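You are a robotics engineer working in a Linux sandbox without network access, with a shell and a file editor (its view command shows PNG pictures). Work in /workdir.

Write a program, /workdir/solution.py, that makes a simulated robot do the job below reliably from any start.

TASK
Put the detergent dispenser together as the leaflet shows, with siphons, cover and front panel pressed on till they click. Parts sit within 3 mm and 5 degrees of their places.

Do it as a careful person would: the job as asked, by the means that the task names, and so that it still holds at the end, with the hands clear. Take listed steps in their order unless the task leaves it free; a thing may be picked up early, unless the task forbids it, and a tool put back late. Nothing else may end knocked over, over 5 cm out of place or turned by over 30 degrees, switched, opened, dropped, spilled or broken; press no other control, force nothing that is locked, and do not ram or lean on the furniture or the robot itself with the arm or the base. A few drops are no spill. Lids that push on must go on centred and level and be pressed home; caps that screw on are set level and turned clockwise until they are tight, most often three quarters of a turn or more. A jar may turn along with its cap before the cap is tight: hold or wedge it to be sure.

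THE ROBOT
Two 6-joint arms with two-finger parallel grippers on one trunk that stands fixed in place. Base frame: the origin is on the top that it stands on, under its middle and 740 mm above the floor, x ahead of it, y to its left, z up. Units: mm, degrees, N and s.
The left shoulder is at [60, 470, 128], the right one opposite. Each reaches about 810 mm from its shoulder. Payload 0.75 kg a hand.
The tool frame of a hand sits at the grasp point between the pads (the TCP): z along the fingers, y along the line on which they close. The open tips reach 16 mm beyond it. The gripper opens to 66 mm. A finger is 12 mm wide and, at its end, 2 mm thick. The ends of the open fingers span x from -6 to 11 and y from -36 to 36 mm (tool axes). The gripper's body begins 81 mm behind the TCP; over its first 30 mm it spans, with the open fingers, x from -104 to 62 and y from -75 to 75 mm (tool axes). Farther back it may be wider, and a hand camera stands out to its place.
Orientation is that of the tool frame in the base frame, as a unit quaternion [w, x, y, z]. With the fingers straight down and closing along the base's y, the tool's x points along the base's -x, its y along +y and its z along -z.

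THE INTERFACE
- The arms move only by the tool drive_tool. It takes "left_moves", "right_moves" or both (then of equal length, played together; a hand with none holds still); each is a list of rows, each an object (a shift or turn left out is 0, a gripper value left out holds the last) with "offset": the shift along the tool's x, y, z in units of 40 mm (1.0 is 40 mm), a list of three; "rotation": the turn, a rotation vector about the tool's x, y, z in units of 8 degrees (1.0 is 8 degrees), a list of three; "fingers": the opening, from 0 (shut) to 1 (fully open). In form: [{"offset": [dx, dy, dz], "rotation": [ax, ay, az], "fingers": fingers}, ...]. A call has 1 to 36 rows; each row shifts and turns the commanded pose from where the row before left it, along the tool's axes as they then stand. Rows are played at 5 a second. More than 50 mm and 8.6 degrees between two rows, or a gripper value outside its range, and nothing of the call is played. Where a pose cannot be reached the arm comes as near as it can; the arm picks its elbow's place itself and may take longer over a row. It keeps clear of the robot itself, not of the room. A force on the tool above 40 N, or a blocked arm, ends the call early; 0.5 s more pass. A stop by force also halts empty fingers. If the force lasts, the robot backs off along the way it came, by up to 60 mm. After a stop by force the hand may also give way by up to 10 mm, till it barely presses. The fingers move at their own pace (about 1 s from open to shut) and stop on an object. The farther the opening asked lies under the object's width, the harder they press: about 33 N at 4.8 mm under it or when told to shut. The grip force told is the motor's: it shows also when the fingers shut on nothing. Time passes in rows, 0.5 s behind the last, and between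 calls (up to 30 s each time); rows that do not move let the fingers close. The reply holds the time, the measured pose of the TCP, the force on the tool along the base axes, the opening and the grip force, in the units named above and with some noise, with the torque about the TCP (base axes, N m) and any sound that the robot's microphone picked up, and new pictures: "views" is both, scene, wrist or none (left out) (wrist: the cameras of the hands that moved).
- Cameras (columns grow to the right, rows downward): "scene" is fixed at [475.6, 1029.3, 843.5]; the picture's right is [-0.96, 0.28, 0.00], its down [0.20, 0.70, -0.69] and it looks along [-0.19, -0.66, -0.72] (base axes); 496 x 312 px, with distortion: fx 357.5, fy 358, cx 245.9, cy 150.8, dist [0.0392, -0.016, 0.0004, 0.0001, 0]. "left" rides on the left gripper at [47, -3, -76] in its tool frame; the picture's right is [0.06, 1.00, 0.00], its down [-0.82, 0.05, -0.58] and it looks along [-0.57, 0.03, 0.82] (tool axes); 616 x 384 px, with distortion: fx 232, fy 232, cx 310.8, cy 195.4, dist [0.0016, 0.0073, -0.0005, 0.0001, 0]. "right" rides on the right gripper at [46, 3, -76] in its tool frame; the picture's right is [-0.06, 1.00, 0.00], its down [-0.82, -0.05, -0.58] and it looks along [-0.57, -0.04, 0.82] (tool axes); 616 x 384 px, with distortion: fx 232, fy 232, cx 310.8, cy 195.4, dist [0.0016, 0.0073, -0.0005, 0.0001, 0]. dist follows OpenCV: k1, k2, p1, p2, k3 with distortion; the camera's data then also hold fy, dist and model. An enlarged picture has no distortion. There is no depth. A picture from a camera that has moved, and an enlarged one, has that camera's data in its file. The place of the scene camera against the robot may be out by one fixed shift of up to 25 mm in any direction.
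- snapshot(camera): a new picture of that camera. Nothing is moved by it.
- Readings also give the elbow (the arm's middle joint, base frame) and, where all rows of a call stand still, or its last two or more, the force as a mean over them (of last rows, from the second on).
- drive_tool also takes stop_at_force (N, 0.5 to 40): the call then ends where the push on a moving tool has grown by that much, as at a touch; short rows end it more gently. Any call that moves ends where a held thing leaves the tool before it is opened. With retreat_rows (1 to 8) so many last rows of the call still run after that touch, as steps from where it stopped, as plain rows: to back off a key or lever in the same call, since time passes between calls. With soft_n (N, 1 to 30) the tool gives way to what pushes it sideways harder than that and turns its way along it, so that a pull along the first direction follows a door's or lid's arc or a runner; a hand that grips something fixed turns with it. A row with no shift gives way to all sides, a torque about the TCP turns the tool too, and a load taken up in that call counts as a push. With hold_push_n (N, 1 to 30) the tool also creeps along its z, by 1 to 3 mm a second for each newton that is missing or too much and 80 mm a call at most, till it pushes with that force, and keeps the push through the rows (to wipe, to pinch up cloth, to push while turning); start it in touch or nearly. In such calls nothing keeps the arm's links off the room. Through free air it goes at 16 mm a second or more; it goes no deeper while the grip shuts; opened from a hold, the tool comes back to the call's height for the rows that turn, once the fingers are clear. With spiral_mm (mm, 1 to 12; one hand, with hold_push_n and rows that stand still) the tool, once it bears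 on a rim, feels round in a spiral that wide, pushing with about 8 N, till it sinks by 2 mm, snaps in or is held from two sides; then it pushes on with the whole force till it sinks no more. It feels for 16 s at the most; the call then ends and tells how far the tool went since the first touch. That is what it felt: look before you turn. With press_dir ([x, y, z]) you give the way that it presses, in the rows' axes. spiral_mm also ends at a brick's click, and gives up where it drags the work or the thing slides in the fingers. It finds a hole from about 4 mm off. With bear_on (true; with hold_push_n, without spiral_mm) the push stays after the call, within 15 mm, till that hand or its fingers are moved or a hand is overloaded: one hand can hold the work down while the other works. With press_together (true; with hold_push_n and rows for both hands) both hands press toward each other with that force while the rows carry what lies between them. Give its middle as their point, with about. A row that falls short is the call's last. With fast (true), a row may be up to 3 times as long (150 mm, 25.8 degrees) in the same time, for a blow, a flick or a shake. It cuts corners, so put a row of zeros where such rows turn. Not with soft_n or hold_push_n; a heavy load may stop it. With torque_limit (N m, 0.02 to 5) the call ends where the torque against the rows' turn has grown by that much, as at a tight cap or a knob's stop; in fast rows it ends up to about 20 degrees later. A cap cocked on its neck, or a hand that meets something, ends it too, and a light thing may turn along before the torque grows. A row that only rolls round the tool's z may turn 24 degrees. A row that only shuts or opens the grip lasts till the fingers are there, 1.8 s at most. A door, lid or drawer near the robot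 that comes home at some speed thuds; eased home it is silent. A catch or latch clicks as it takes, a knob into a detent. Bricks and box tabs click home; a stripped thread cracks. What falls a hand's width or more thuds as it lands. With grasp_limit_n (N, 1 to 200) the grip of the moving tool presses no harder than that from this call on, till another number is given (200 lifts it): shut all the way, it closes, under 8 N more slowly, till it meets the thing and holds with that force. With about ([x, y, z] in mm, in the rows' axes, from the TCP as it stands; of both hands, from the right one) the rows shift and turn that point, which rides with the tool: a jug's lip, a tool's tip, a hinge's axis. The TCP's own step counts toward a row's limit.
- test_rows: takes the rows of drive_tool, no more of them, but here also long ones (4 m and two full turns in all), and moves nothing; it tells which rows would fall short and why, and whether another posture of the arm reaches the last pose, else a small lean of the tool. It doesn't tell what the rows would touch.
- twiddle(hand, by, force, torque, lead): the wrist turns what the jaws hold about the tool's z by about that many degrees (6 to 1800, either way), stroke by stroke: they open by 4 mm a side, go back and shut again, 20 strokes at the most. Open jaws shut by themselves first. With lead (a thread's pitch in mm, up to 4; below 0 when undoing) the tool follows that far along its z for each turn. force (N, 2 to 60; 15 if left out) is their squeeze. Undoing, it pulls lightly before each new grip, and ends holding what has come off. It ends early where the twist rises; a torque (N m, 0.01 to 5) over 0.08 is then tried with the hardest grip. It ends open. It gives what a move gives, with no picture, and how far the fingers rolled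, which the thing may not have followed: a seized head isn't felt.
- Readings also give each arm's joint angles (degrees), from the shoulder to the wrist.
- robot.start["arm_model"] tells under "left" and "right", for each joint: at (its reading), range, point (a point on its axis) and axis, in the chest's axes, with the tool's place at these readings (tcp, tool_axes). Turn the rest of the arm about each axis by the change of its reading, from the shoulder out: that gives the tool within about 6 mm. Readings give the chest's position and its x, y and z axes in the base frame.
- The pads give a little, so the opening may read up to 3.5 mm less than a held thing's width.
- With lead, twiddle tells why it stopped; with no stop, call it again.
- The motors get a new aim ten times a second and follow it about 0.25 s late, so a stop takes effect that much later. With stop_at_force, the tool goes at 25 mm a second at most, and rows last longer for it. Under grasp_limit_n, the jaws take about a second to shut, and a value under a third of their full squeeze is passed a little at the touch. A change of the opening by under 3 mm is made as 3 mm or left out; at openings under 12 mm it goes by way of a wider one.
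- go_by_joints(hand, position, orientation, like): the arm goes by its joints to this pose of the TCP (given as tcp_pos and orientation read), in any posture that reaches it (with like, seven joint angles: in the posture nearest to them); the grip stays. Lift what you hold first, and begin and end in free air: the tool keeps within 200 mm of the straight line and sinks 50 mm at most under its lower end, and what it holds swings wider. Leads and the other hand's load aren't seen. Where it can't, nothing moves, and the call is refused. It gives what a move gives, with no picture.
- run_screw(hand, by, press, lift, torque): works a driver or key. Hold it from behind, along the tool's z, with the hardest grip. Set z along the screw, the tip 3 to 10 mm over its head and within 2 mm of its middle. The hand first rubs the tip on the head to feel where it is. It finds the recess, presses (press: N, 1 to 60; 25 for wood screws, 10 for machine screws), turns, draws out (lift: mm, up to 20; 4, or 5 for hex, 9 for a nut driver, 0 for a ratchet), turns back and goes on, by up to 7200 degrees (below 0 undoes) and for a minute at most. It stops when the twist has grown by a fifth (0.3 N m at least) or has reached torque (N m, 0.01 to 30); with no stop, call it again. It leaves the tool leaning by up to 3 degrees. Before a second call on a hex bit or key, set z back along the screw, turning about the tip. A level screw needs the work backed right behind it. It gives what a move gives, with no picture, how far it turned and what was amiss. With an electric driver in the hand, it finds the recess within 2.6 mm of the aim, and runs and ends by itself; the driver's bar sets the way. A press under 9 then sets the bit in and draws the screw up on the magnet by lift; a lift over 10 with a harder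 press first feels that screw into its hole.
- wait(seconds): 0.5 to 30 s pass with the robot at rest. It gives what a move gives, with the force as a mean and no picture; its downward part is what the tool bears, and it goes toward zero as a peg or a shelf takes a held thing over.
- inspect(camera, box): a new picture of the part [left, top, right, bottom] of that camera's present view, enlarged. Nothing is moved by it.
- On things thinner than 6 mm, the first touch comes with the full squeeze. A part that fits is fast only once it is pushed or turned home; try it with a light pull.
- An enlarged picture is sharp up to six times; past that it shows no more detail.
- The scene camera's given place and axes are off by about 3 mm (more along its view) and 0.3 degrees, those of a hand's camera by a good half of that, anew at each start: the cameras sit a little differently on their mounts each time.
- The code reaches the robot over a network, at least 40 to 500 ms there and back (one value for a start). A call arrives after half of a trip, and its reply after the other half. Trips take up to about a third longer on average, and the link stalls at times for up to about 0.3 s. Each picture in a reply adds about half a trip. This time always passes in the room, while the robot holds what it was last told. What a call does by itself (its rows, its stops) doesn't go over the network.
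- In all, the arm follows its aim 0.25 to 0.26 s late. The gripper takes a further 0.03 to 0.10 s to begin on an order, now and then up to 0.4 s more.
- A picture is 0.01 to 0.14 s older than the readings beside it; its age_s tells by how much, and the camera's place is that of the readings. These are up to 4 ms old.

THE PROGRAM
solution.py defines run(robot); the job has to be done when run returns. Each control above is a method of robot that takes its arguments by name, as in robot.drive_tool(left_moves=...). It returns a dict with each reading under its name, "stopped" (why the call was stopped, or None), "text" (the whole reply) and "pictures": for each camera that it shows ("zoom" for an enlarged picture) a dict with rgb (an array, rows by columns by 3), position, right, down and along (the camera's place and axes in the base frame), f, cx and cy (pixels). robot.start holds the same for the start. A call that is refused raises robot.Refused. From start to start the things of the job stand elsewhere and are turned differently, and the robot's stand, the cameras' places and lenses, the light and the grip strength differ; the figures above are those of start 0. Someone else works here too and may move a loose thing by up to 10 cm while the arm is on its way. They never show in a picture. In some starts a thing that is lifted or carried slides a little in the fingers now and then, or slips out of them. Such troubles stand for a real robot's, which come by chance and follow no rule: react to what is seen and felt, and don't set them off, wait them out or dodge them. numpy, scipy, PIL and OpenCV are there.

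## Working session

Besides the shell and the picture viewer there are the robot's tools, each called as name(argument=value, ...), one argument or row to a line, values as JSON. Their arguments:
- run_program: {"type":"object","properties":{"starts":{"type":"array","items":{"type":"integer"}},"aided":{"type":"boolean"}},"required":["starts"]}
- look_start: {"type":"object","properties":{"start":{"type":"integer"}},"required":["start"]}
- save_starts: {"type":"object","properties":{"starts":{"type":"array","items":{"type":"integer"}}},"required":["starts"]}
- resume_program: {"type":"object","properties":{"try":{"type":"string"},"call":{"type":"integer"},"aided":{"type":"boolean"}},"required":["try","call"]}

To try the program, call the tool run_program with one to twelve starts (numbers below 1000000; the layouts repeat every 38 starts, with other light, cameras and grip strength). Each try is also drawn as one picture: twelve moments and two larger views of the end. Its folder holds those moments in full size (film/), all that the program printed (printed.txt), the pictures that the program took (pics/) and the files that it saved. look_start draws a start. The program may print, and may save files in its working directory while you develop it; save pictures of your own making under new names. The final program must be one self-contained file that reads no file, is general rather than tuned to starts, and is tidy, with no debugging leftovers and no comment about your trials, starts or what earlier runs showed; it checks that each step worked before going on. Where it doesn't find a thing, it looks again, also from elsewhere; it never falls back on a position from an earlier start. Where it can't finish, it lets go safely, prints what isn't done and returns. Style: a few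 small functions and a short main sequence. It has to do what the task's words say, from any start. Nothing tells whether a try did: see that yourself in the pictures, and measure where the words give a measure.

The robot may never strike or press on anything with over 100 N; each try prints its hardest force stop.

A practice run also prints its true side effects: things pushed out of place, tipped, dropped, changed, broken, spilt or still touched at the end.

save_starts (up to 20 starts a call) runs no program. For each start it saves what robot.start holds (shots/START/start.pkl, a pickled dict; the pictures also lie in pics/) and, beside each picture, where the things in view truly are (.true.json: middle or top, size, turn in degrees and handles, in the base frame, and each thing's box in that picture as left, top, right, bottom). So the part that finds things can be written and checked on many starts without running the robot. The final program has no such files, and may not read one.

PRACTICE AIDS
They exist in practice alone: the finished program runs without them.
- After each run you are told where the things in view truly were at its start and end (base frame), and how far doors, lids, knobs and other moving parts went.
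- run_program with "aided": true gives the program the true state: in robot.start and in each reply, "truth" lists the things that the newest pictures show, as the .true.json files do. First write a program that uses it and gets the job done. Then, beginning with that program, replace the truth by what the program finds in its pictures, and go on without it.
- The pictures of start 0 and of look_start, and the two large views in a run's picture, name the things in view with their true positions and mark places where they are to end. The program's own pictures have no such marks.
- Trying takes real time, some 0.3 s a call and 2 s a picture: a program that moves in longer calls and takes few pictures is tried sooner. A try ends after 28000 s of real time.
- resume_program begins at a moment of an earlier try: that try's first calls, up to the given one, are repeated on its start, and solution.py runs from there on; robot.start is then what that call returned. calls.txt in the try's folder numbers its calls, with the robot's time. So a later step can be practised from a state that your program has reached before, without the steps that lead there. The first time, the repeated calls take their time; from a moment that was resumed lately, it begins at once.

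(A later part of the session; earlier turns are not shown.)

```bash
cd /workdir; ls; wc -l src/*; cat src/a_geom.py src/b_arm.py
```

```text
dev
pics
runs
shots
solution.py
src
src_020
start0
   51 src/a_geom.py
  171 src/b_arm.py
  235 src/c_track.py
  126 src/d_parts.py
  121 src/e_plan.py
  262 src/f_see.py
  195 src/g_do.py
   20 src/z_main.py
 1181 total
import contextlib
import copy
import functools
import itertools

import cv2
import numpy as np
from scipy.spatial import ConvexHull
from scipy.spatial.transform import Rotation

inv, norm = np.linalg.inv, np.linalg.norm


# ---------------------------------------------------------------- geometry (mm, degrees)

def turn(axis, degrees):
    """A rigid turn about 'x', 'y', 'z' or a vector."""
    axis = np.eye(3)["xyz".index(axis)] if isinstance(axis, str) else unit(axis)
    return pose((0, 0, 0), cv2.Rodrigues(axis * np.radians(degrees))[0])


def pose(position, axes=np.eye(3)):
    T = np.eye(4)
    T[:3, :3], T[:3, 3] = axes, position
    return T


def shift(x, y, z):
    return pose((x, y, z))


def unit(v):
    return np.asarray(v, float) / norm(v, axis=-1, keepdims=True)


def apply(T, points):
    return np.asarray(points, float) @ T[:3, :3].T + T[:3, 3]


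def nudged(T, step):
    """T shifted by step[:3] and turned about its own origin by the rotation vector step[3:]."""
    return pose(T[:3, 3] + step[:3], Rotation.from_rotvec(step[3:], degrees=True).as_matrix() @ T[:3, :3])


def between(A, B):
    """The step that nudges A onto B."""
    return np.r_[B[:3, 3] - A[:3, 3], Rotation.from_matrix(B[:3, :3] @ A[:3, :3].T).as_rotvec(degrees=True)]


def heading(v):
    return np.degrees(np.arctan2(v[1], v[0]))


# ---------------------------------------------------------------- the arms

UPPER_ARM, FOREARM, WRIST, BEND = 305.9, 300.0, 199.8, 11.31
SHOULDERS = {"left": np.array([60.0, 470, 128]), "right": np.array([60.0, -470, 128])}
LOWEST, HIGHEST = np.array([-172, -101, 16, -150, 8, -173]), np.array([172, 67, 174, 150, 124, 173])
PLAY = np.array([0.3, 0.45, 0.35, 0.1, 0.12, 0.28])  # half of each joint's friction band
FINEST = np.array([0.05, 0.06, 0.07, 0.1, 0.1, 0.14])  # joint errors that are not worth a move
UNSURE = np.diag([12, 12, 2, 0.2, 0.2, 2, 0.5, 1, 1, 3, 3, 4]) ** 2  # of an arm's base and joint readings
DOWN = np.diag([-1.0, 1, -1, 1])
FULLY_OPEN = 66.0
STRONGEST = 33.0  # the push (N) at which pressing ends


class Trouble(Exception):
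    """A step cannot be done as planned."""


def forward(q):
    """The tool's pose about the shoulder at these joint angles."""
    waist = turn("z", q[0])
    upper, fore = waist @ turn("y", q[1] + BEND), waist @ turn("y", q[1] + q[2])
    tool = fore @ turn("z", q[3]) @ turn("y", q[4]) @ turn("z", q[5])
    return pose(UPPER_ARM * upper[:3, 2] + FOREARM * fore[:3, 2] + WRIST * tool[:3, 2], tool[:3, :3])


def inverse(T):
    """Joint angles for one or many tool poses about the shoulder; nan where it is too far."""
    x, y, z = np.moveaxis(T[..., :3, 3] - WRIST * T[..., :3, 2], -1, 0)
    far, waist, lean = np.sqrt(x * x + y * y + z * z), np.arctan2(y, x), np.arctan2(np.hypot(x, y), z)
    with np.errstate(invalid="ignore"):
        upper = lean - np.arccos((UPPER_ARM ** 2 + far ** 2 - FOREARM ** 2) / (2 * UPPER_ARM * far))
        fore = lean + np.arccos((FOREARM ** 2 + far ** 2 - UPPER_ARM ** 2) / (2 * FOREARM * far))
    c, s, cf, sf = (f(a)[..., None] for a in (waist, fore) for f in (np.cos, np.sin))
    ahead, side, up = c * T[..., 0, :3] + s * T[..., 1, :3], c * T[..., 1, :3] - s * T[..., 0, :3], T[..., 2, :3]
    across, along = cf * ahead - sf * up, sf * ahead + cf * up
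    wrist = (np.arctan2(side[..., 2], across[..., 2]), np.arccos(np.clip(along[..., 2], -1, 1)),
             np.arctan2(along[..., 1], -along[..., 0]))
    return np.degrees(np.stack([waist, upper, fore - upper, *wrist], -1)) + [0, -BEND, BEND, 0, 0, 0]


def camera_pose(picture):
    u, _, v = np.linalg.svd(np.c_[picture["right"], picture["down"], picture["along"]])
    return pose(picture["position"], u @ v)


class Arm:
    """One arm. It learns from pictures where its shoulder stands (base) and how far its joints misread (zero)."""

    def __init__(self, robot, hand):
        self.robot, self.hand, self.lens = robot, hand, robot.start["pictures"][hand]
        self.base, self.zero, self.doubt = pose(SHOULDERS[hand]), np.zeros(6), UNSURE
        self.clicks, self.holding = 0, False
        self.note(robot.start)
        self.aim, self.mount = self.q, inv(self.tool) @ camera_pose(self.lens)

    @property
    def tool(self):
        return self.base @ forward(self.q + self.zero)

    def joints(self, tools):
        return inverse(inv(self.base) @ tools) - self.zero

    def freedom(self, tools):
        """Degrees between these poses and the nearest joint limit; negative where they are out of reach."""
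        q = self.joints(tools)
        return np.nan_to_num(np.minimum(q - LOWEST, HIGHEST - q).min(-1), nan=-99)

    def note(self, reply):
        w, x, y, z = reply[self.hand + "_orientation"]
        self.q = inverse(pose(reply[self.hand + "_tcp_pos"] - SHOULDERS[self.hand], Rotation.from_quat([x, y, z, w]).as_matrix()))
        self.width = reply[self.hand + "_gripper_width"]
        self.force = self.base[:3, :3] @ reply.get(self.hand + "_mean force", reply[self.hand + "_ft_force"])
        self.clicks += "snap" in reply["text"] or "click" in reply["text"]

    def send(self, rows):
        """Plays rows; false if they were stopped."""
        for k in range(0, len(rows), 36):
            try:
                reply = self.robot.drive_tool(**{self.hand + "_moves": rows[k:k + 36]})
            except self.robot.Refused as refusal:
                raise Trouble(str(refusal))
            self.note(reply)
            if reply["stopped"]:
                self.aim = self.q
            if self.holding and ("left the tool" in (reply["stopped"] or "") or self.width < 0.4):
                self.holding = False
                raise Trouble("the part slipped out of the fingers")
            if reply["stopped"]:
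                return False
        return True

    def grip(self, opening):
        if abs(opening - self.width) > 1:
            self.send([{"fingers": float(np.clip(opening / FULLY_OPEN, 0, 1))}] + [{}] * 2)

    def follow(self, path, gain=0.5):
        """Goes through these joint angles; false if it was stopped. It learns that share of its miss.

        A joint that has to turn is aimed past its mark by its friction, the others are left slack."""
        start, here, aims = self.q, self.q, [self.aim]
        for q in path:
            if not np.all((q > LOWEST - 3) & (q < HIGHEST + 1.5)):
                raise Trouble("a pose is out of reach")
            turning = np.abs(q - here) > FINEST
            aim, here = np.where(turning, q + PLAY * np.sign(q - here), here), np.where(turning, q, here)
            aims += list(np.linspace(aims[-1], aim, int(np.abs(aim - aims[-1]) @ [1, 1, 1, 0.8, 0.8, 0.6] / 3.6) + 2)[1:])
        steps = [between(np.eye(4), inv(forward(a)) @ forward(b)) for a, b in zip(aims, aims[1:])]
        done = self.send([{"offset": list(s[:3] / 40), "rotation": list(s[3:] / 8)} for s in steps] + [{}] * 2)
        if done:
            self.aim = aims[-1] + gain * turning * np.clip(self.q - here, -0.6, 0.6)
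        self.doubt[6:, 6:] += np.eye(6) * 0.3 ** 2 * min(1, norm(self.q - start) / 40)
        return done

    def settle(self, target, within):
        """Corrects the pose in free air until it is as near to the target as asked."""
        for _ in range(8):
            if norm(between(self.tool, target) * (1, 1, 0.4, 1.2, 1.2, 1.6)) < within or not self.follow([self.joints(target)], 0.3):
                break

    def glide(self, target, way, force=12.0, pace=4.0):
        """Goes in short steps along the line that leads this way to the target, until a click or until
        something resists with that force. Returns the distance that is left."""
        clicks, lag, bent = self.clicks, 0.0, np.zeros(6)
        left = asked = (target - self.tool)[:3, 3] @ way
        while (asked > 0 or lag > 1.5) and lag < 30 and self.clicks == clicks:
            asked -= min(pace, asked) if lag < 1.5 else 1.5
            if not self.follow([self.joints(shift(*way * -asked) @ target) - bent], 0):
                break
            left = (target - self.tool)[:3, 3] @ way
            lag, push = left - asked, -self.force @ way
            if push > max(force, STRONGEST) or (push > force and lag > 1.8) or left < 1:
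                break
            if push < 7:
                self.aim = self.aim + 0.25 * np.clip(self.q - self.joints(shift(*way * -asked) @ target), -0.5, 0.5)
            else:
                bent += 0.4 * np.clip(self.q - self.joints(shift(*way * -left) @ target), -0.5, 0.5)
        if lag > 1.5:
            self.follow([self.q])
        return (target - self.tool)[:3, 3] @ way

    def camera(self, change=np.zeros(12)):
        return nudged(self.base, change[:6]) @ forward(self.q + self.zero + change[6:]) @ self.mount

    def sway(self):
        """How the camera moves with each of the twelve learnt numbers."""
        return np.array([between(self.camera(), self.camera(e)) for e in 0.01 * np.eye(12)]).T * 100

    def learn(self, camera, covariance):
        """Takes in that the camera was found at this pose."""
        for _ in range(3):
            H = self.sway()
            expected = H @ self.doubt @ H.T
            gain = self.doubt @ H.T @ inv(expected)
            change = gain @ between(self.camera(), camera)
            self.base, self.zero = nudged(self.base, change[:6]), self.zero + change[6:]
        self.doubt = self.doubt - gain @ (expected - covariance) @ gain.T + np.diag([0.3, 0.3, 0.2, 0, 0, 0] + [0.12] * 6) ** 2

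    def picture(self, points=None, margin=10):
        """A picture of the whole view, or enlarged round these points."""
        size = np.array(self.lens["rgb"].shape[1::-1], float)
        low, high = np.zeros(2), size
        if points is not None:
            p = apply(inv(self.camera()), points)
            px = self.lens["f"] * p[:, :2] / np.maximum(p[:, 2:], 10) + [self.lens["cx"], self.lens["cy"]]
            low, high = np.clip(px.min(0) - margin, 0, size), np.clip(px.max(0) + margin, 0, size)
        span = size * np.clip(((high - low) / size).max(), 0.17, 1)
        corner = np.clip((low + high - span) / 2, 0, size - span)
        box = [int(v) for v in np.r_[corner, corner + span]]
        return self.robot.inspect(camera=self.hand, box=box)["pictures"]["zoom"]
```

```bash
cd /workdir; cat src/c_track.py src/d_parts.py
```

```text
# ---------------------------------------------------------------- fitting shapes to the edges in pictures

def circle(radius, z):
    return [(radius * np.cos(a), radius * np.sin(a), z) for a in np.linspace(0, 2 * np.pi, 13)]


class Shape:
    """A solid made of boxes (x0, x1, y0, y1, z0, z1), with points along the edges that a camera can see.

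    marks are further lines as point lists; tube is (radius, z0, z1) of a round body; rounding gives the radius
    of the edges; pale says that its upward faces look brighter than what lies beside them, and tint which way
    its colour differs from that behind it."""

    def __init__(self, boxes, marks=(), hidden=(), tube=None, rounding=lambda p, t: 0, pale=False, trim=0.0):
        self.boxes = np.array(list(boxes) + list(hidden), float).reshape(-1, 3, 2)
        self.tube, self.pale, self.tint = tube, pale, np.zeros(3)
        rows = [self.creases(box, trim) for box in self.boxes[:len(boxes)]] + [self.line(m) for m in marks]
        rows = np.vstack(rows + [np.zeros((0, 12))])
        self.points, self.tangents, self.faces = rows[:, :3], rows[:, 3:6], rows[:, 6:].reshape(-1, 2, 3)
        self.radii = np.array([rounding(p, t) for p, t in zip(self.points, self.tangents)], float)
        self.corners = np.array([c for box in self.boxes for c in itertools.product(*box)])
        ends = self.corners if tube is None else np.vstack([circle(tube[0], z) for z in tube[1:]])
        self.hull = ends[ConvexHull(ends).vertices]

    @functools.cache
    def cloud(self, spacing):
        """Points all over the faces of the boxes."""
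        faces = []
        for box, axis in itertools.product(self.boxes, range(3)):
            ticks = [box[k] if k == axis else np.linspace(*box[k], int(np.ptp(box[k]) / spacing) + 2) for k in range(3)]
            faces.append(np.stack(np.meshgrid(*ticks), -1).reshape(-1, 3))
        return np.unique(np.vstack(faces), axis=0)

    def contains(self, points, margin=0.0):
        p = points[:, None]
        return ((p > self.boxes[..., 0] - margin) & (p < self.boxes[..., 1] + margin)).all(2).any(1)

    def creases(self, box, trim):
        rows = []
        for a, i, j in itertools.product(range(3), (0, 1), (0, 1)):
            b, c = (a + 1) % 3, (a + 2) % 3
            u, v = np.eye(3)[b] * (2 * i - 1), np.eye(3)[c] * (2 * j - 1)
            length = box[a, 1] - box[a, 0] - 2 * trim
            n = int(max(0, np.ceil(length / 1.5)))
            p = np.zeros((n, 3))
            p[:, a], p[:, b], p[:, c] = box[a, 0] + trim + (np.arange(n) + 0.5) * length / max(n, 1), box[b, i], box[c, j]
            free = ~np.any([self.contains(p + 0.1 * d) for d in (u + v, u - v, v - u)], axis=0)
            rows.append(np.c_[p, np.tile(np.r_[np.eye(3)[a], u, v], (n, 1))][free])
        return np.vstack(rows)

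    @staticmethod
    def line(points):
        rows = []
        for a, b in zip(np.array(points[:-1], float), np.array(points[1:], float)):
            n = int(np.ceil(norm(b - a) / 1.5))
            rows += [np.r_[a + (b - a) * (k + 0.5) / n, unit(b - a), np.zeros(6)] for k in range(n)]
        return np.array(rows)

    def hides(self, eye, points):
        """Which of the points lie behind this solid as seen from eye (both in its own frame)."""
        ray = (points - eye).astype(np.float32)
        scale = 1 / np.where(np.abs(ray) < 1e-6, np.float32(1e-6), ray)
        near, far = np.float32(0), (1 - 0.05 / norm(ray, axis=1))[:, None]
        for k in range(3):
            a, b = (scale[:, k, None] * np.float32(self.boxes[:, k, s] + d - eye[k]) for s, d in ((0, 0.02), (1, -0.02)))
            near, far = np.maximum(near, np.minimum(a, b)), np.minimum(far, np.maximum(a, b))
        return (near < far).any(1)

    def outline(self, eye):
        """Points, tangents and face normals of the edges that face eye."""
        if self.tube is None:
            keep = ~self.hides(eye, self.points)
            p, t, faces = self.points[keep], self.tangents[keep], self.faces[keep]
            corner, rim = faces.sum(1), unit(np.cross(t, eye - p))
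            rim *= np.sign((rim * corner).sum(1, keepdims=True))
            both_seen = (np.einsum("nkc,nc->nk", faces, eye - p) > 0).all(1, keepdims=True)
            return p + self.radii[keep, None] * (np.where(both_seen, corner * 0.707, rim) - corner), t, faces
        r, z0, z1 = self.tube
        graze = np.arccos(min(1, r / max(r, np.hypot(eye[0], eye[1]))))
        toward = np.arctan2(eye[1], eye[0])
        rows = [self.line([(r * np.cos(a), r * np.sin(a), z) for z in (z0 + 1, z1 - 2)]) for a in (toward - graze, toward + graze)]
        ring = np.linspace(-np.pi, np.pi, 48, endpoint=False)
        for z, radius, face_seen in ((z0, r, eye[2] < z0), (z1 - 0.45, r - 0.45, eye[2] > z1)):
            a = toward + ring[(np.abs(ring) > graze) == face_seen]
            rows.append(np.c_[radius * np.cos(a), radius * np.sin(a), z + 0 * a, -np.sin(a), np.cos(a), np.zeros((len(a), 7))])
        rows = np.vstack(rows)
        return rows[:, :3], rows[:, 3:6], rows[:, 6:].reshape(-1, 2, 3)


WRONG=0.15
class View:
    """One picture without distortion and its camera's pose (z along the view); blind lists bodies that block it."""

    def __init__(self, picture, camera, blind=()):
        self.rgb = rgb = picture["rgb"]
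        self.f, self.centre, self.camera = picture["f"], np.array([picture["cx"], picture["cy"]]), camera
        r, g, b = cv2.split(cv2.GaussianBlur(rgb.astype(np.float32), (0, 0), 0.6))
        grey = (r + g + b) / 3
        self.planes = cv2.merge([20 * np.sqrt(grey + 8), 70 * (r - b) / (grey + 25), 70 * (g - (r + b) / 2) / (grey + 25)])
        self.free = np.zeros(rgb.shape[:2], np.uint8)
        self.free[3:-3, 3:-3] = 1
        for hull in blind:
            outline = cv2.convexHull(np.round(self.project(hull)).astype(np.int32))
            cv2.fillConvexPoly(self.free, outline, 0)
            cv2.polylines(self.free, [outline], True, 0, 5)

    def project(self, points):
        p = apply(inv(self.camera), points)
        return self.centre + self.f * p[..., :2] / np.maximum(p[..., 2:], 1)

    def at_height(self, px, z):
        """Where the rays through these pixels meet a level plane."""
        px = np.atleast_2d(px)
        rays = np.c_[(px - self.centre) / self.f, np.ones(len(px))] @ self.camera[:3, :3].T
        return self.camera[:3, 3] + rays * (z - self.camera[2, 3]) / np.minimum(rays[:, 2:], -0.05)

    def shows(self, px):
        h, w = self.free.shape
        return self.free[np.clip(px[..., 1], 0, h - 1).astype(int), np.clip(px[..., 0], 0, w - 1).astype(int)] > 0

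    def frames(self, points):
        px = self.project(points)
        return np.all((px > 0) & (px < self.free.shape[::-1]))

    def read(self, image, px):
        px = px.astype(np.float32)
        return cv2.remap(image, px[..., 0], px[..., 1], cv2.INTER_LINEAR, borderMode=cv2.BORDER_REPLICATE)

    def visible_edges(self, shape, T, others, limit):
        """World points and tangents of a shape's edges in this view, a side of each, and how the picture changes toward it."""
        eye = self.camera[:3, 3]
        p, t, faces = shape.outline(apply(inv(T), eye))
        p, t, faces = apply(T, p), t @ T[:3, :3].T, faces @ T[:3, :3].T
        px = self.project(p)
        length = norm(self.project(p + 1.5 * t) - px, axis=1)
        keep = self.shows(px) & ((p - eye) @ self.camera[:3, 2] > 20) & (length > 0.3 * self.f / norm(p - eye, axis=1))
        keep &= (np.arange(len(p)) * 0.618034) % 1 < min(1, limit / max(1, keep.sum())) * np.minimum(1, length / 2)
        for other, place in others:
            keep[keep] = ~other.hides(apply(inv(place), eye), apply(inv(place), p[keep]))
        p, t, faces = p[keep], t[keep], faces[keep]
        seen = np.einsum("nkc,nc->nk", faces, eye - p) > 0
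        lit = shape.pale & (faces[..., 2] > 0.85) & seen
        tinted = ((seen.sum(1) == 1) | bool(shape.tube))[:, None] & shape.tint.any()
        side = -(np.where(tinted, seen, lit)[..., None] * faces[:, ::-1]).sum(1)
        side += apply(T, shape.corners.mean(0)) - p if shape.tube else 0
        return p, t, side, np.where(tinted, shape.tint, (1, 0, 0))

    def measure(self, p, t, side, change, reach):
        """The strongest steps in the picture across each edge point: normals, offsets (pixels) and strengths."""
        px = self.project(p)
        along = unit(self.project(p + 0.1 * t) - px)
        normal = along[:, ::-1] * [1, -1]
        line = px[:, None] + np.arange(-reach - 2, reach + 3)[:, None] * normal[:, None]
        taps = [self.read(self.planes, line + k * along[:, None]) for k in (-2, 0, 2)]
        slope = np.gradient(sum(taps) / 3, axis=1)
        power = norm(slope, axis=2)
        a, b, c = power[:, :-2], power[:, 1:-1], power[:, 2:]
        offset = np.arange(-reach - 1, reach + 2) + 0.5 * (a - c) / np.minimum(a - 2 * b + c, -1e-6)
        skew = norm(taps[2] - taps[0], axis=2)[:, 1:-1] / 4
        strength = (b >= a) * (b > c) * b ** 2 / (b ** 2 + 9 * skew ** 2 + 12) * (0.75 + 0.25 * b / (b + 12))
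        change = change * np.sign(((self.project(p + 0.1 * side) - px) * normal).sum(1, keepdims=True))
        wrong = np.einsum("nkc,nc->nk", slope[:, 1:-1], change) < -0.3 * b
        strength *= np.where(wrong, np.where(change[:, :1] == 0, WRONG, 0.3), 1) * self.shows(line[:, 1:-1])
        best = np.argsort(-strength, axis=1)[:, :3 if reach < 6 else 7]
        return normal, np.take_along_axis(offset, best, 1), np.take_along_axis(strength, best, 1)

    def sensitivity(self, p, normal, pivot):
        """Pixels that each point moves along its normal per mm and per degree about the pivot."""
        c = apply(inv(self.camera), p)
        g = np.c_[normal, -(normal * c[:, :2]).sum(1) / c[:, 2]] * self.f / c[:, 2:] @ self.camera[:3, :3].T
        return np.c_[g, np.radians(np.cross(p - pivot, g))]


def best_steps(J, offset, strength, spread, bias, starts, count):
    """Steps that bring many edge points onto steps in the pictures, from several random beginnings, the best first.

    The few points that alone tell some way of moving count for more than the many along a long edge."""
    prior = inv(spread @ spread.T)
    lever = np.sqrt(np.einsum("ni,ij,nj->n", J, inv(J.T @ J + prior), J))
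    vote = np.minimum(lever / lever.mean(), 8)
    step = np.random.default_rng(0).normal(size=(starts, 6)) @ spread.T * np.linspace(0, 1.2, starts)[:, None] ** 0.5
    wide = np.sqrt(((J @ spread) ** 2).sum(1))[:, None, None] * (0.3 if starts > 1 else 0)
    JJ = (J[:, :, None] * J[:, None]).reshape(-1, 36)
    for share in (1, 1, 0.7, 0.5, 0.35, 0.25, 0.15, 0.1, 0, 0, 0):
        sigma = np.maximum(1.0, wide * share)
        miss = offset[:, None] - (J @ step.T)[..., None]
        like = strength[:, None] * np.exp(-0.5 * (miss / sigma) ** 2)
        total = like.sum(2) + 0.15
        weight, pull = (x.sum(2) / total * vote[:, None] / (2 + sigma[..., 0] ** 2) for x in (like, like * miss))
        H = (weight.T @ JJ).reshape(-1, 6, 6) + prior
        match = vote @ like.max(2) / vote.sum()
        score = match - 1.5 * ((step + bias) @ prior * (step + bias)).sum(1) / len(J)
        step = step + np.linalg.solve(H, (pull.T @ J - (step + bias) @ prior)[..., None])[..., 0]
    chosen = []
    for k in np.argsort(-score):
        if len(chosen) < count and all(np.abs(J @ (step[k] - step[j])).max() > 2.5 for j in chosen):
            chosen.append(k)
    return [(step[k], score[k], match[k], inv(H[k])) for k in chosen]


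class Fit:
    """Moves a group of shapes, as one body, onto the edges in the views.

    spread is how far the body may be off (6 numbers or a 6 x 6 factor). The result is its pose, the share of
    its visible edges that were found (match), how many points were seen, and the remaining doubt."""

    def __init__(self, views, group, guess, spread, others=(), starts=200):
        spread = np.diag(spread) if np.ndim(spread) == 1 else spread
        found = [(0.0, 0.0, 0, guess, spread @ spread.T)]
        for search, limit, share in ((1, 350, 0.045), (0.3, 350, 0.012), (0, 700, 0.006), (0, 700, 0)):
            better, keep = [], 1 + int(min(starts, 200) * share)
            for *_, T, _ in found:
                J, offset, strength = self.collect(views, group, T, others, spread * search, limit)
                if len(J) >= 12:
                    steps = best_steps(J, offset, strength, spread, between(guess, T), int(1 + starts * search ** 2), keep if search == 1 else 1)
                    better += [(score, match, len(J), nudged(T, step), covariance) for step, score, match, covariance in steps]
            found = sorted(better, key=lambda f: -f[0])[:keep] or found
        _, self.match, self.seen, self.pose, self.covariance = found[0]
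        self.doubt = np.sqrt(np.diag(self.covariance))

    @staticmethod
    def collect(views, group, body, others, spread, limit):
        placed = [(shape, body @ T) for shape, T in group]
        rows = [(np.zeros((0, 6)), np.zeros((0, 7)), np.zeros((0, 7)))]
        for view, (k, (shape, T)) in itertools.product(views, enumerate(placed)):
            p, t, *looks = view.visible_edges(shape, T, placed[:k] + placed[k + 1:] + list(others), limit)
            if len(p):
                sway = max(norm(view.sensitivity(p, np.tile(n, (len(p), 1)), body[:3, 3]) @ spread, axis=1).mean()
                           for n in np.eye(2))
                normal, *found = view.measure(p, t, *looks, int(min(3 + 2.5 * sway, 120)))
                rows.append((view.sensitivity(p, normal, body[:3, 3]),
                             *(np.pad(x, ((0, 0), (0, 7 - x.shape[1]))) for x in found)))
        return (np.vstack(x) for x in zip(*rows))


# ---------------------------------------------------------------- the things of the job
# The work frame has its origin on the table under the tray's middle; x points to the inserts, y to the back wall.

DECK, FLOOR, RIM = 11.4, 15.4, 63.3  # heights of the board's top and of the tray's floor and rim
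X, Y, Z = np.eye(3)
TINTS = {"pale": (0, 0, 0), "teal": (0, -1, 2.5), "yellow": (0, 1, 3), "blue": (0, -2, 0)}  # in a view's planes


def mirrored(boxes, axis):
    """The boxes together with their mirror images."""
    boxes = np.array(boxes, float).reshape(-1, 3, 2)
    images = boxes.copy()
    images[:, axis] = -boxes[:, axis, ::-1]
    return list(np.vstack([boxes, images]).reshape(-1, 6))


def moved(boxes, x, y):
    return [np.add(box, (x, x, y, y, 0, 0)) for box in boxes]


def rectangle(x0, x1, y0, y1, z):
    return [(x0, y0, z), (x1, y0, z), (x1, y1, z), (x0, y1, z), (x0, y0, z)]


TRAY = Shape(
    mirrored([(82.4, 85.2, -100, 100, DECK, RIM), (84, 89.5, -89.3, 100, 49, 51.5)], 0)
    + mirrored([(-85.2, 85.2, 97.3, 100, DECK, RIM)], 1) + [(-85.2, 85.2, -100, 100, DECK, FLOOR)]
    + moved(mirrored(mirrored([(2, 5, 91.3, 99, 14, 51)], 0), 1), 8, 0) + mirrored([(-84, -76.5, 2, 5, 14, 51)], 1)
    + mirrored([(28.2, 64, 15.3, 18.2, 14, 25.3), (28.2, 64, 71.8, 74.7, 14, 25.3)], 1)
    + mirrored(moved(mirrored([(5.5, 10, -112.5, -99, 23.5, 45.3)], 0) + [(-10, 10, -112.5, -109.9, 23.5, 45.3)], 55, 0), 0),
    marks=[rectangle(18.1, 73.9, y - 7.9, y + 7.9, FLOOR + 0.2) for y in (-45, 45)], pale=True)
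BOARD = Shape(
    [(-350, 350, -174.5, 124.5, 0, 11)] + mirrored([(85.3, 94, -30, 30, 5, 18)], 0) + mirrored([(-30, 30, 100.2, 109, 5, 18)], 1)
    + moved(mirrored([(2, 9, -25, 25, 5, 23)], 0), -155.5, -5)
    + moved(mirrored(mirrored([(2, 9, 58.2, 82.2, 5, 23)], 0), 1), -225.5, -5))
FIXED = [(TRAY, np.eye(4)), (BOARD, np.eye(4))]
DIVIDER = Shape([(-96.7, 96.7, -1.55, 1.55, 0, 48)] + mirrored([(2, 5.1, -7.5, 7.5, 3, 36)], 0), pale=True)
BAFFLE = Shape([(-43.7, 43.7, -1.5, 1.5, 0, 38), (-13.9, 13.9, -1.5, 1.5, 30, 54)], pale=True)
INSERT = Shape(
    mirrored([(32.2, 34.9, -25.9, 25.9, 0, 40)], 0) + mirrored([(-34.9, 34.9, 23.2, 25.9, 0, 40)], 1) + [(-34.9, 34.9, -25.9, 25.9, 0, 2.5)],
    marks=[circle(2.8, 30)], pale=True, trim=4, rounding=lambda p, t: 0 if norm(p[:2]) < 10 else 4 if p[2] < 1 or t[2] else 1.1)
SIPHON = Shape([], hidden=[(-7, 7, -7, 7, 0, 35)], tube=(8, 0, 35))
COVER = Shape(
    mirrored([(23.9, 39.2, -100.1, 100.1, 5, 7.4)], 0) + mirrored([(-39.2, 39.2, 66, 100.1, 5, 7.4)], 1)
    + [(-39.2, 39.2, -44.2, 44.2, 5, 7.4), (-19.8, 19.8, -5.8, 5.8, 6, 25)], hidden=[(-20, 20, -40, 40, 0, 6)], pale=True)
PANEL = Shape(
    [(-95.1, 95.1, -15.6, 0, 0, 72)] + mirrored([(47.1, 63, -1, 12.8, 34.1, 44), (50, 60.1, 4.6, 10.7, 19, 35)], 0),
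    pale=True, rounding=lambda p, t: 1.2 * (p[1] < 0.1))

FINGER = np.array([(16, 6, 0, 2), (-31, 21, 3, 24), (-50, 30, 5, 26), (-72, 21, 5, 26)], float)  # z, half width, inside, outside
HAND = Shape([(-28, 28, -75, 75, -100, -73), (28, 64, -12, 8, -89, -68), (-106, -58, -29, 29, -142, -96), (-38, 30, -35, 35, -230, -86)])


def pinches(point, closing, approach, width, room, tilts=(0,), gap=7.0, cost=0.0):
    """Grips, tilted about the closing line, whose foremost corners go room beyond a point: (pose, width, opening, cost)."""
    grips = []
    for tilt, side in itertools.product(tilts, (1, -1)):
        z, y = turn(closing, tilt)[:3, :3] @ approach, side * closing
        x = np.cross(y, z)
        tip = point + approach * room - 6 * np.sign(round(x @ approach, 3)) * x
        grips.append((pose(tip - 16 * z, np.c_[x, y, z]), width, min(FULLY_OPEN, width + 2 * gap), cost))
    return grips


class Part:
    """A loose part. Its own frame is upright as it goes in.

    levels are the heights above its goal at which it is lined up on its way in, at the first one turned by skew;
    turns are the yaws that look the same; rests are the ways in which it may be put down, lies the further ways
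    in which it may be found; it may be let go drop mm above its goal; push is where it is pressed till it clicks."""

    def __init__(self, name, shape, colour, goal, levels, grips, skew=0, turns=(0, 180), rests=(), lies=(), drop=0, push=None, holder=None, seat=None):
        self.name, self.shape, self.colour, self.goal, self.levels, self.skew = name, copy.copy(shape), colour, goal, levels, skew
        self.shape.tint = np.array(TINTS[colour])
        self.turns, self.rests, self.drop, self.push, self.holder, self.seat = [turn("z", a) for a in turns], rests, drop, push, holder, seat
        self.grips, self.widths, self.openings, self.costs = map(np.array, zip(*[(S @ T, *more) for S in self.turns for T, *more in grips]))
        self.lies, self.middle = [*rests, *lies], shape.boxes.min(0)[:, 0] / 2 + shape.boxes.max(0)[:, 1] / 2
        self.twin = shift(*self.middle * (1, 0, 1)) @ turn("y", 180) @ shift(*self.middle * (-1, 0, -1))  # the other way up
        self.pose, self.sure, self.moved, self.clicked, self.done = None, False, False, False, False
        self.failures = np.zeros(len(self.grips))

    def resting(self, T):
        """T raised or lowered so that the part stands on the board."""
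        return shift(0, 0, DECK - apply(T, self.shape.hull)[:, 2].min()) @ T

    def alike(self, A, B):
        near = norm(apply(A, self.middle) - apply(B, self.middle)) < 8
        return near and any(norm(between(A @ S, B)[3:]) < 20 for S in self.turns)

    def miss(self, T):
        """The step from the goal to this pose."""
        step = min((between(self.goal @ S, T) for S in self.turns), key=lambda step: norm(step[3:]))
        return step * (1, 1, 1, 1, 1, self.shape.tube is None)


def leaflet():
    """The parts in the order in which they go in."""
    flips = (0, 20, -20, 37, -37, 45, -45, 53, -53)
    upright, lying = np.eye(4), turn("x", 90)
    parts = [
        Part("long divider", DIVIDER, "pale", shift(8, 0, FLOOR) @ turn("z", 90), (55, 41, 28),
             pinches((23, 0, 30), Y, -Z, 3, 10) + pinches((0, 4.5, 29), X, -Y, 10, 2.3, flips, cost=2), skew=11,
             rests=[lying], lies=[turn("x", 60), turn("x", 35), upright], drop=20, holder=shift(-225.5, -5, DECK) @ turn("z", 90)),
        Part("liquid baffle", BAFFLE, "teal", shift(-38, 0, FLOOR), (55, 41, 28),
             pinches((0, 0, 38), Y, -Z, 3, 10) + pinches((0, 0, 47), X, -Y, 28, 1, flips, cost=2), skew=18,
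             rests=[lying], lies=[turn("x", 60), turn("x", 35), upright], holder=shift(-155.5, -5, DECK) @ turn("z", 90))]
    places = (("bleach", "yellow", 45), ("softener", "blue", -45))
    box_grips = (pinches((0, 0, 33), Y, -Z, 52, 9) + pinches((0, 24.6, 33), Y, -Z, 2.5, 9, gap=6, cost=2)
                 + [g for way in (X, Z) for g in pinches((0, 0, 20), Y, way, 52, 6, flips, cost=3)]
                 + pinches((0, 0, 20), Y, -Z, 52, 6, flips[3:], cost=3) + pinches((0, 20, 20), Z, -Y, 40, 12, flips, cost=3)
                 + pinches((28, 0, 20), Z, -X, 40, 12, flips, cost=3))
    parts += [Part(name + " insert", INSERT, colour, shift(46, y, FLOOR), (55,), box_grips,
                   rests=[upright, upright, turn("y", 90)], lies=[upright, lying, turn("x", 180)]) for name, colour, y in places]
    parts += [Part(name + " siphon", SIPHON, colour, shift(46, y, FLOOR + 4), (34,),
                   pinches((0, 0, 29), Y, -Z, 16, 7, gap=6) + pinches((0, 0, 25), X, -Y, 16, 6, flips, gap=6, cost=1),
                   turns=range(0, 360, 30), rests=[upright, lying], push=(0, 0, 35), seat=insert)
              for (name, colour, y), insert in zip(places, parts[2:])]
    return parts + [
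        Part("cover", COVER, "pale", shift(46, 0, RIM - 5), (14,),
             pinches((0, 0, 18), Y, -Z, 12, 7), rests=[upright], push=(0, 0, 25)),
        Part("front panel", PANEL, "pale", shift(0, -114, DECK), (44,),
             pinches((0, -7.8, 58), Y, -Z, 15.6, 10, gap=5)
             + [g for x in (55, -55) for g in pinches((x, 6.4, 41), X, -Y, 16, 5.4, flips, cost=2)],
             turns=(0,), rests=[upright, lying], lies=[turn("x", -90)], push=(0, -7.8, 72))]
```

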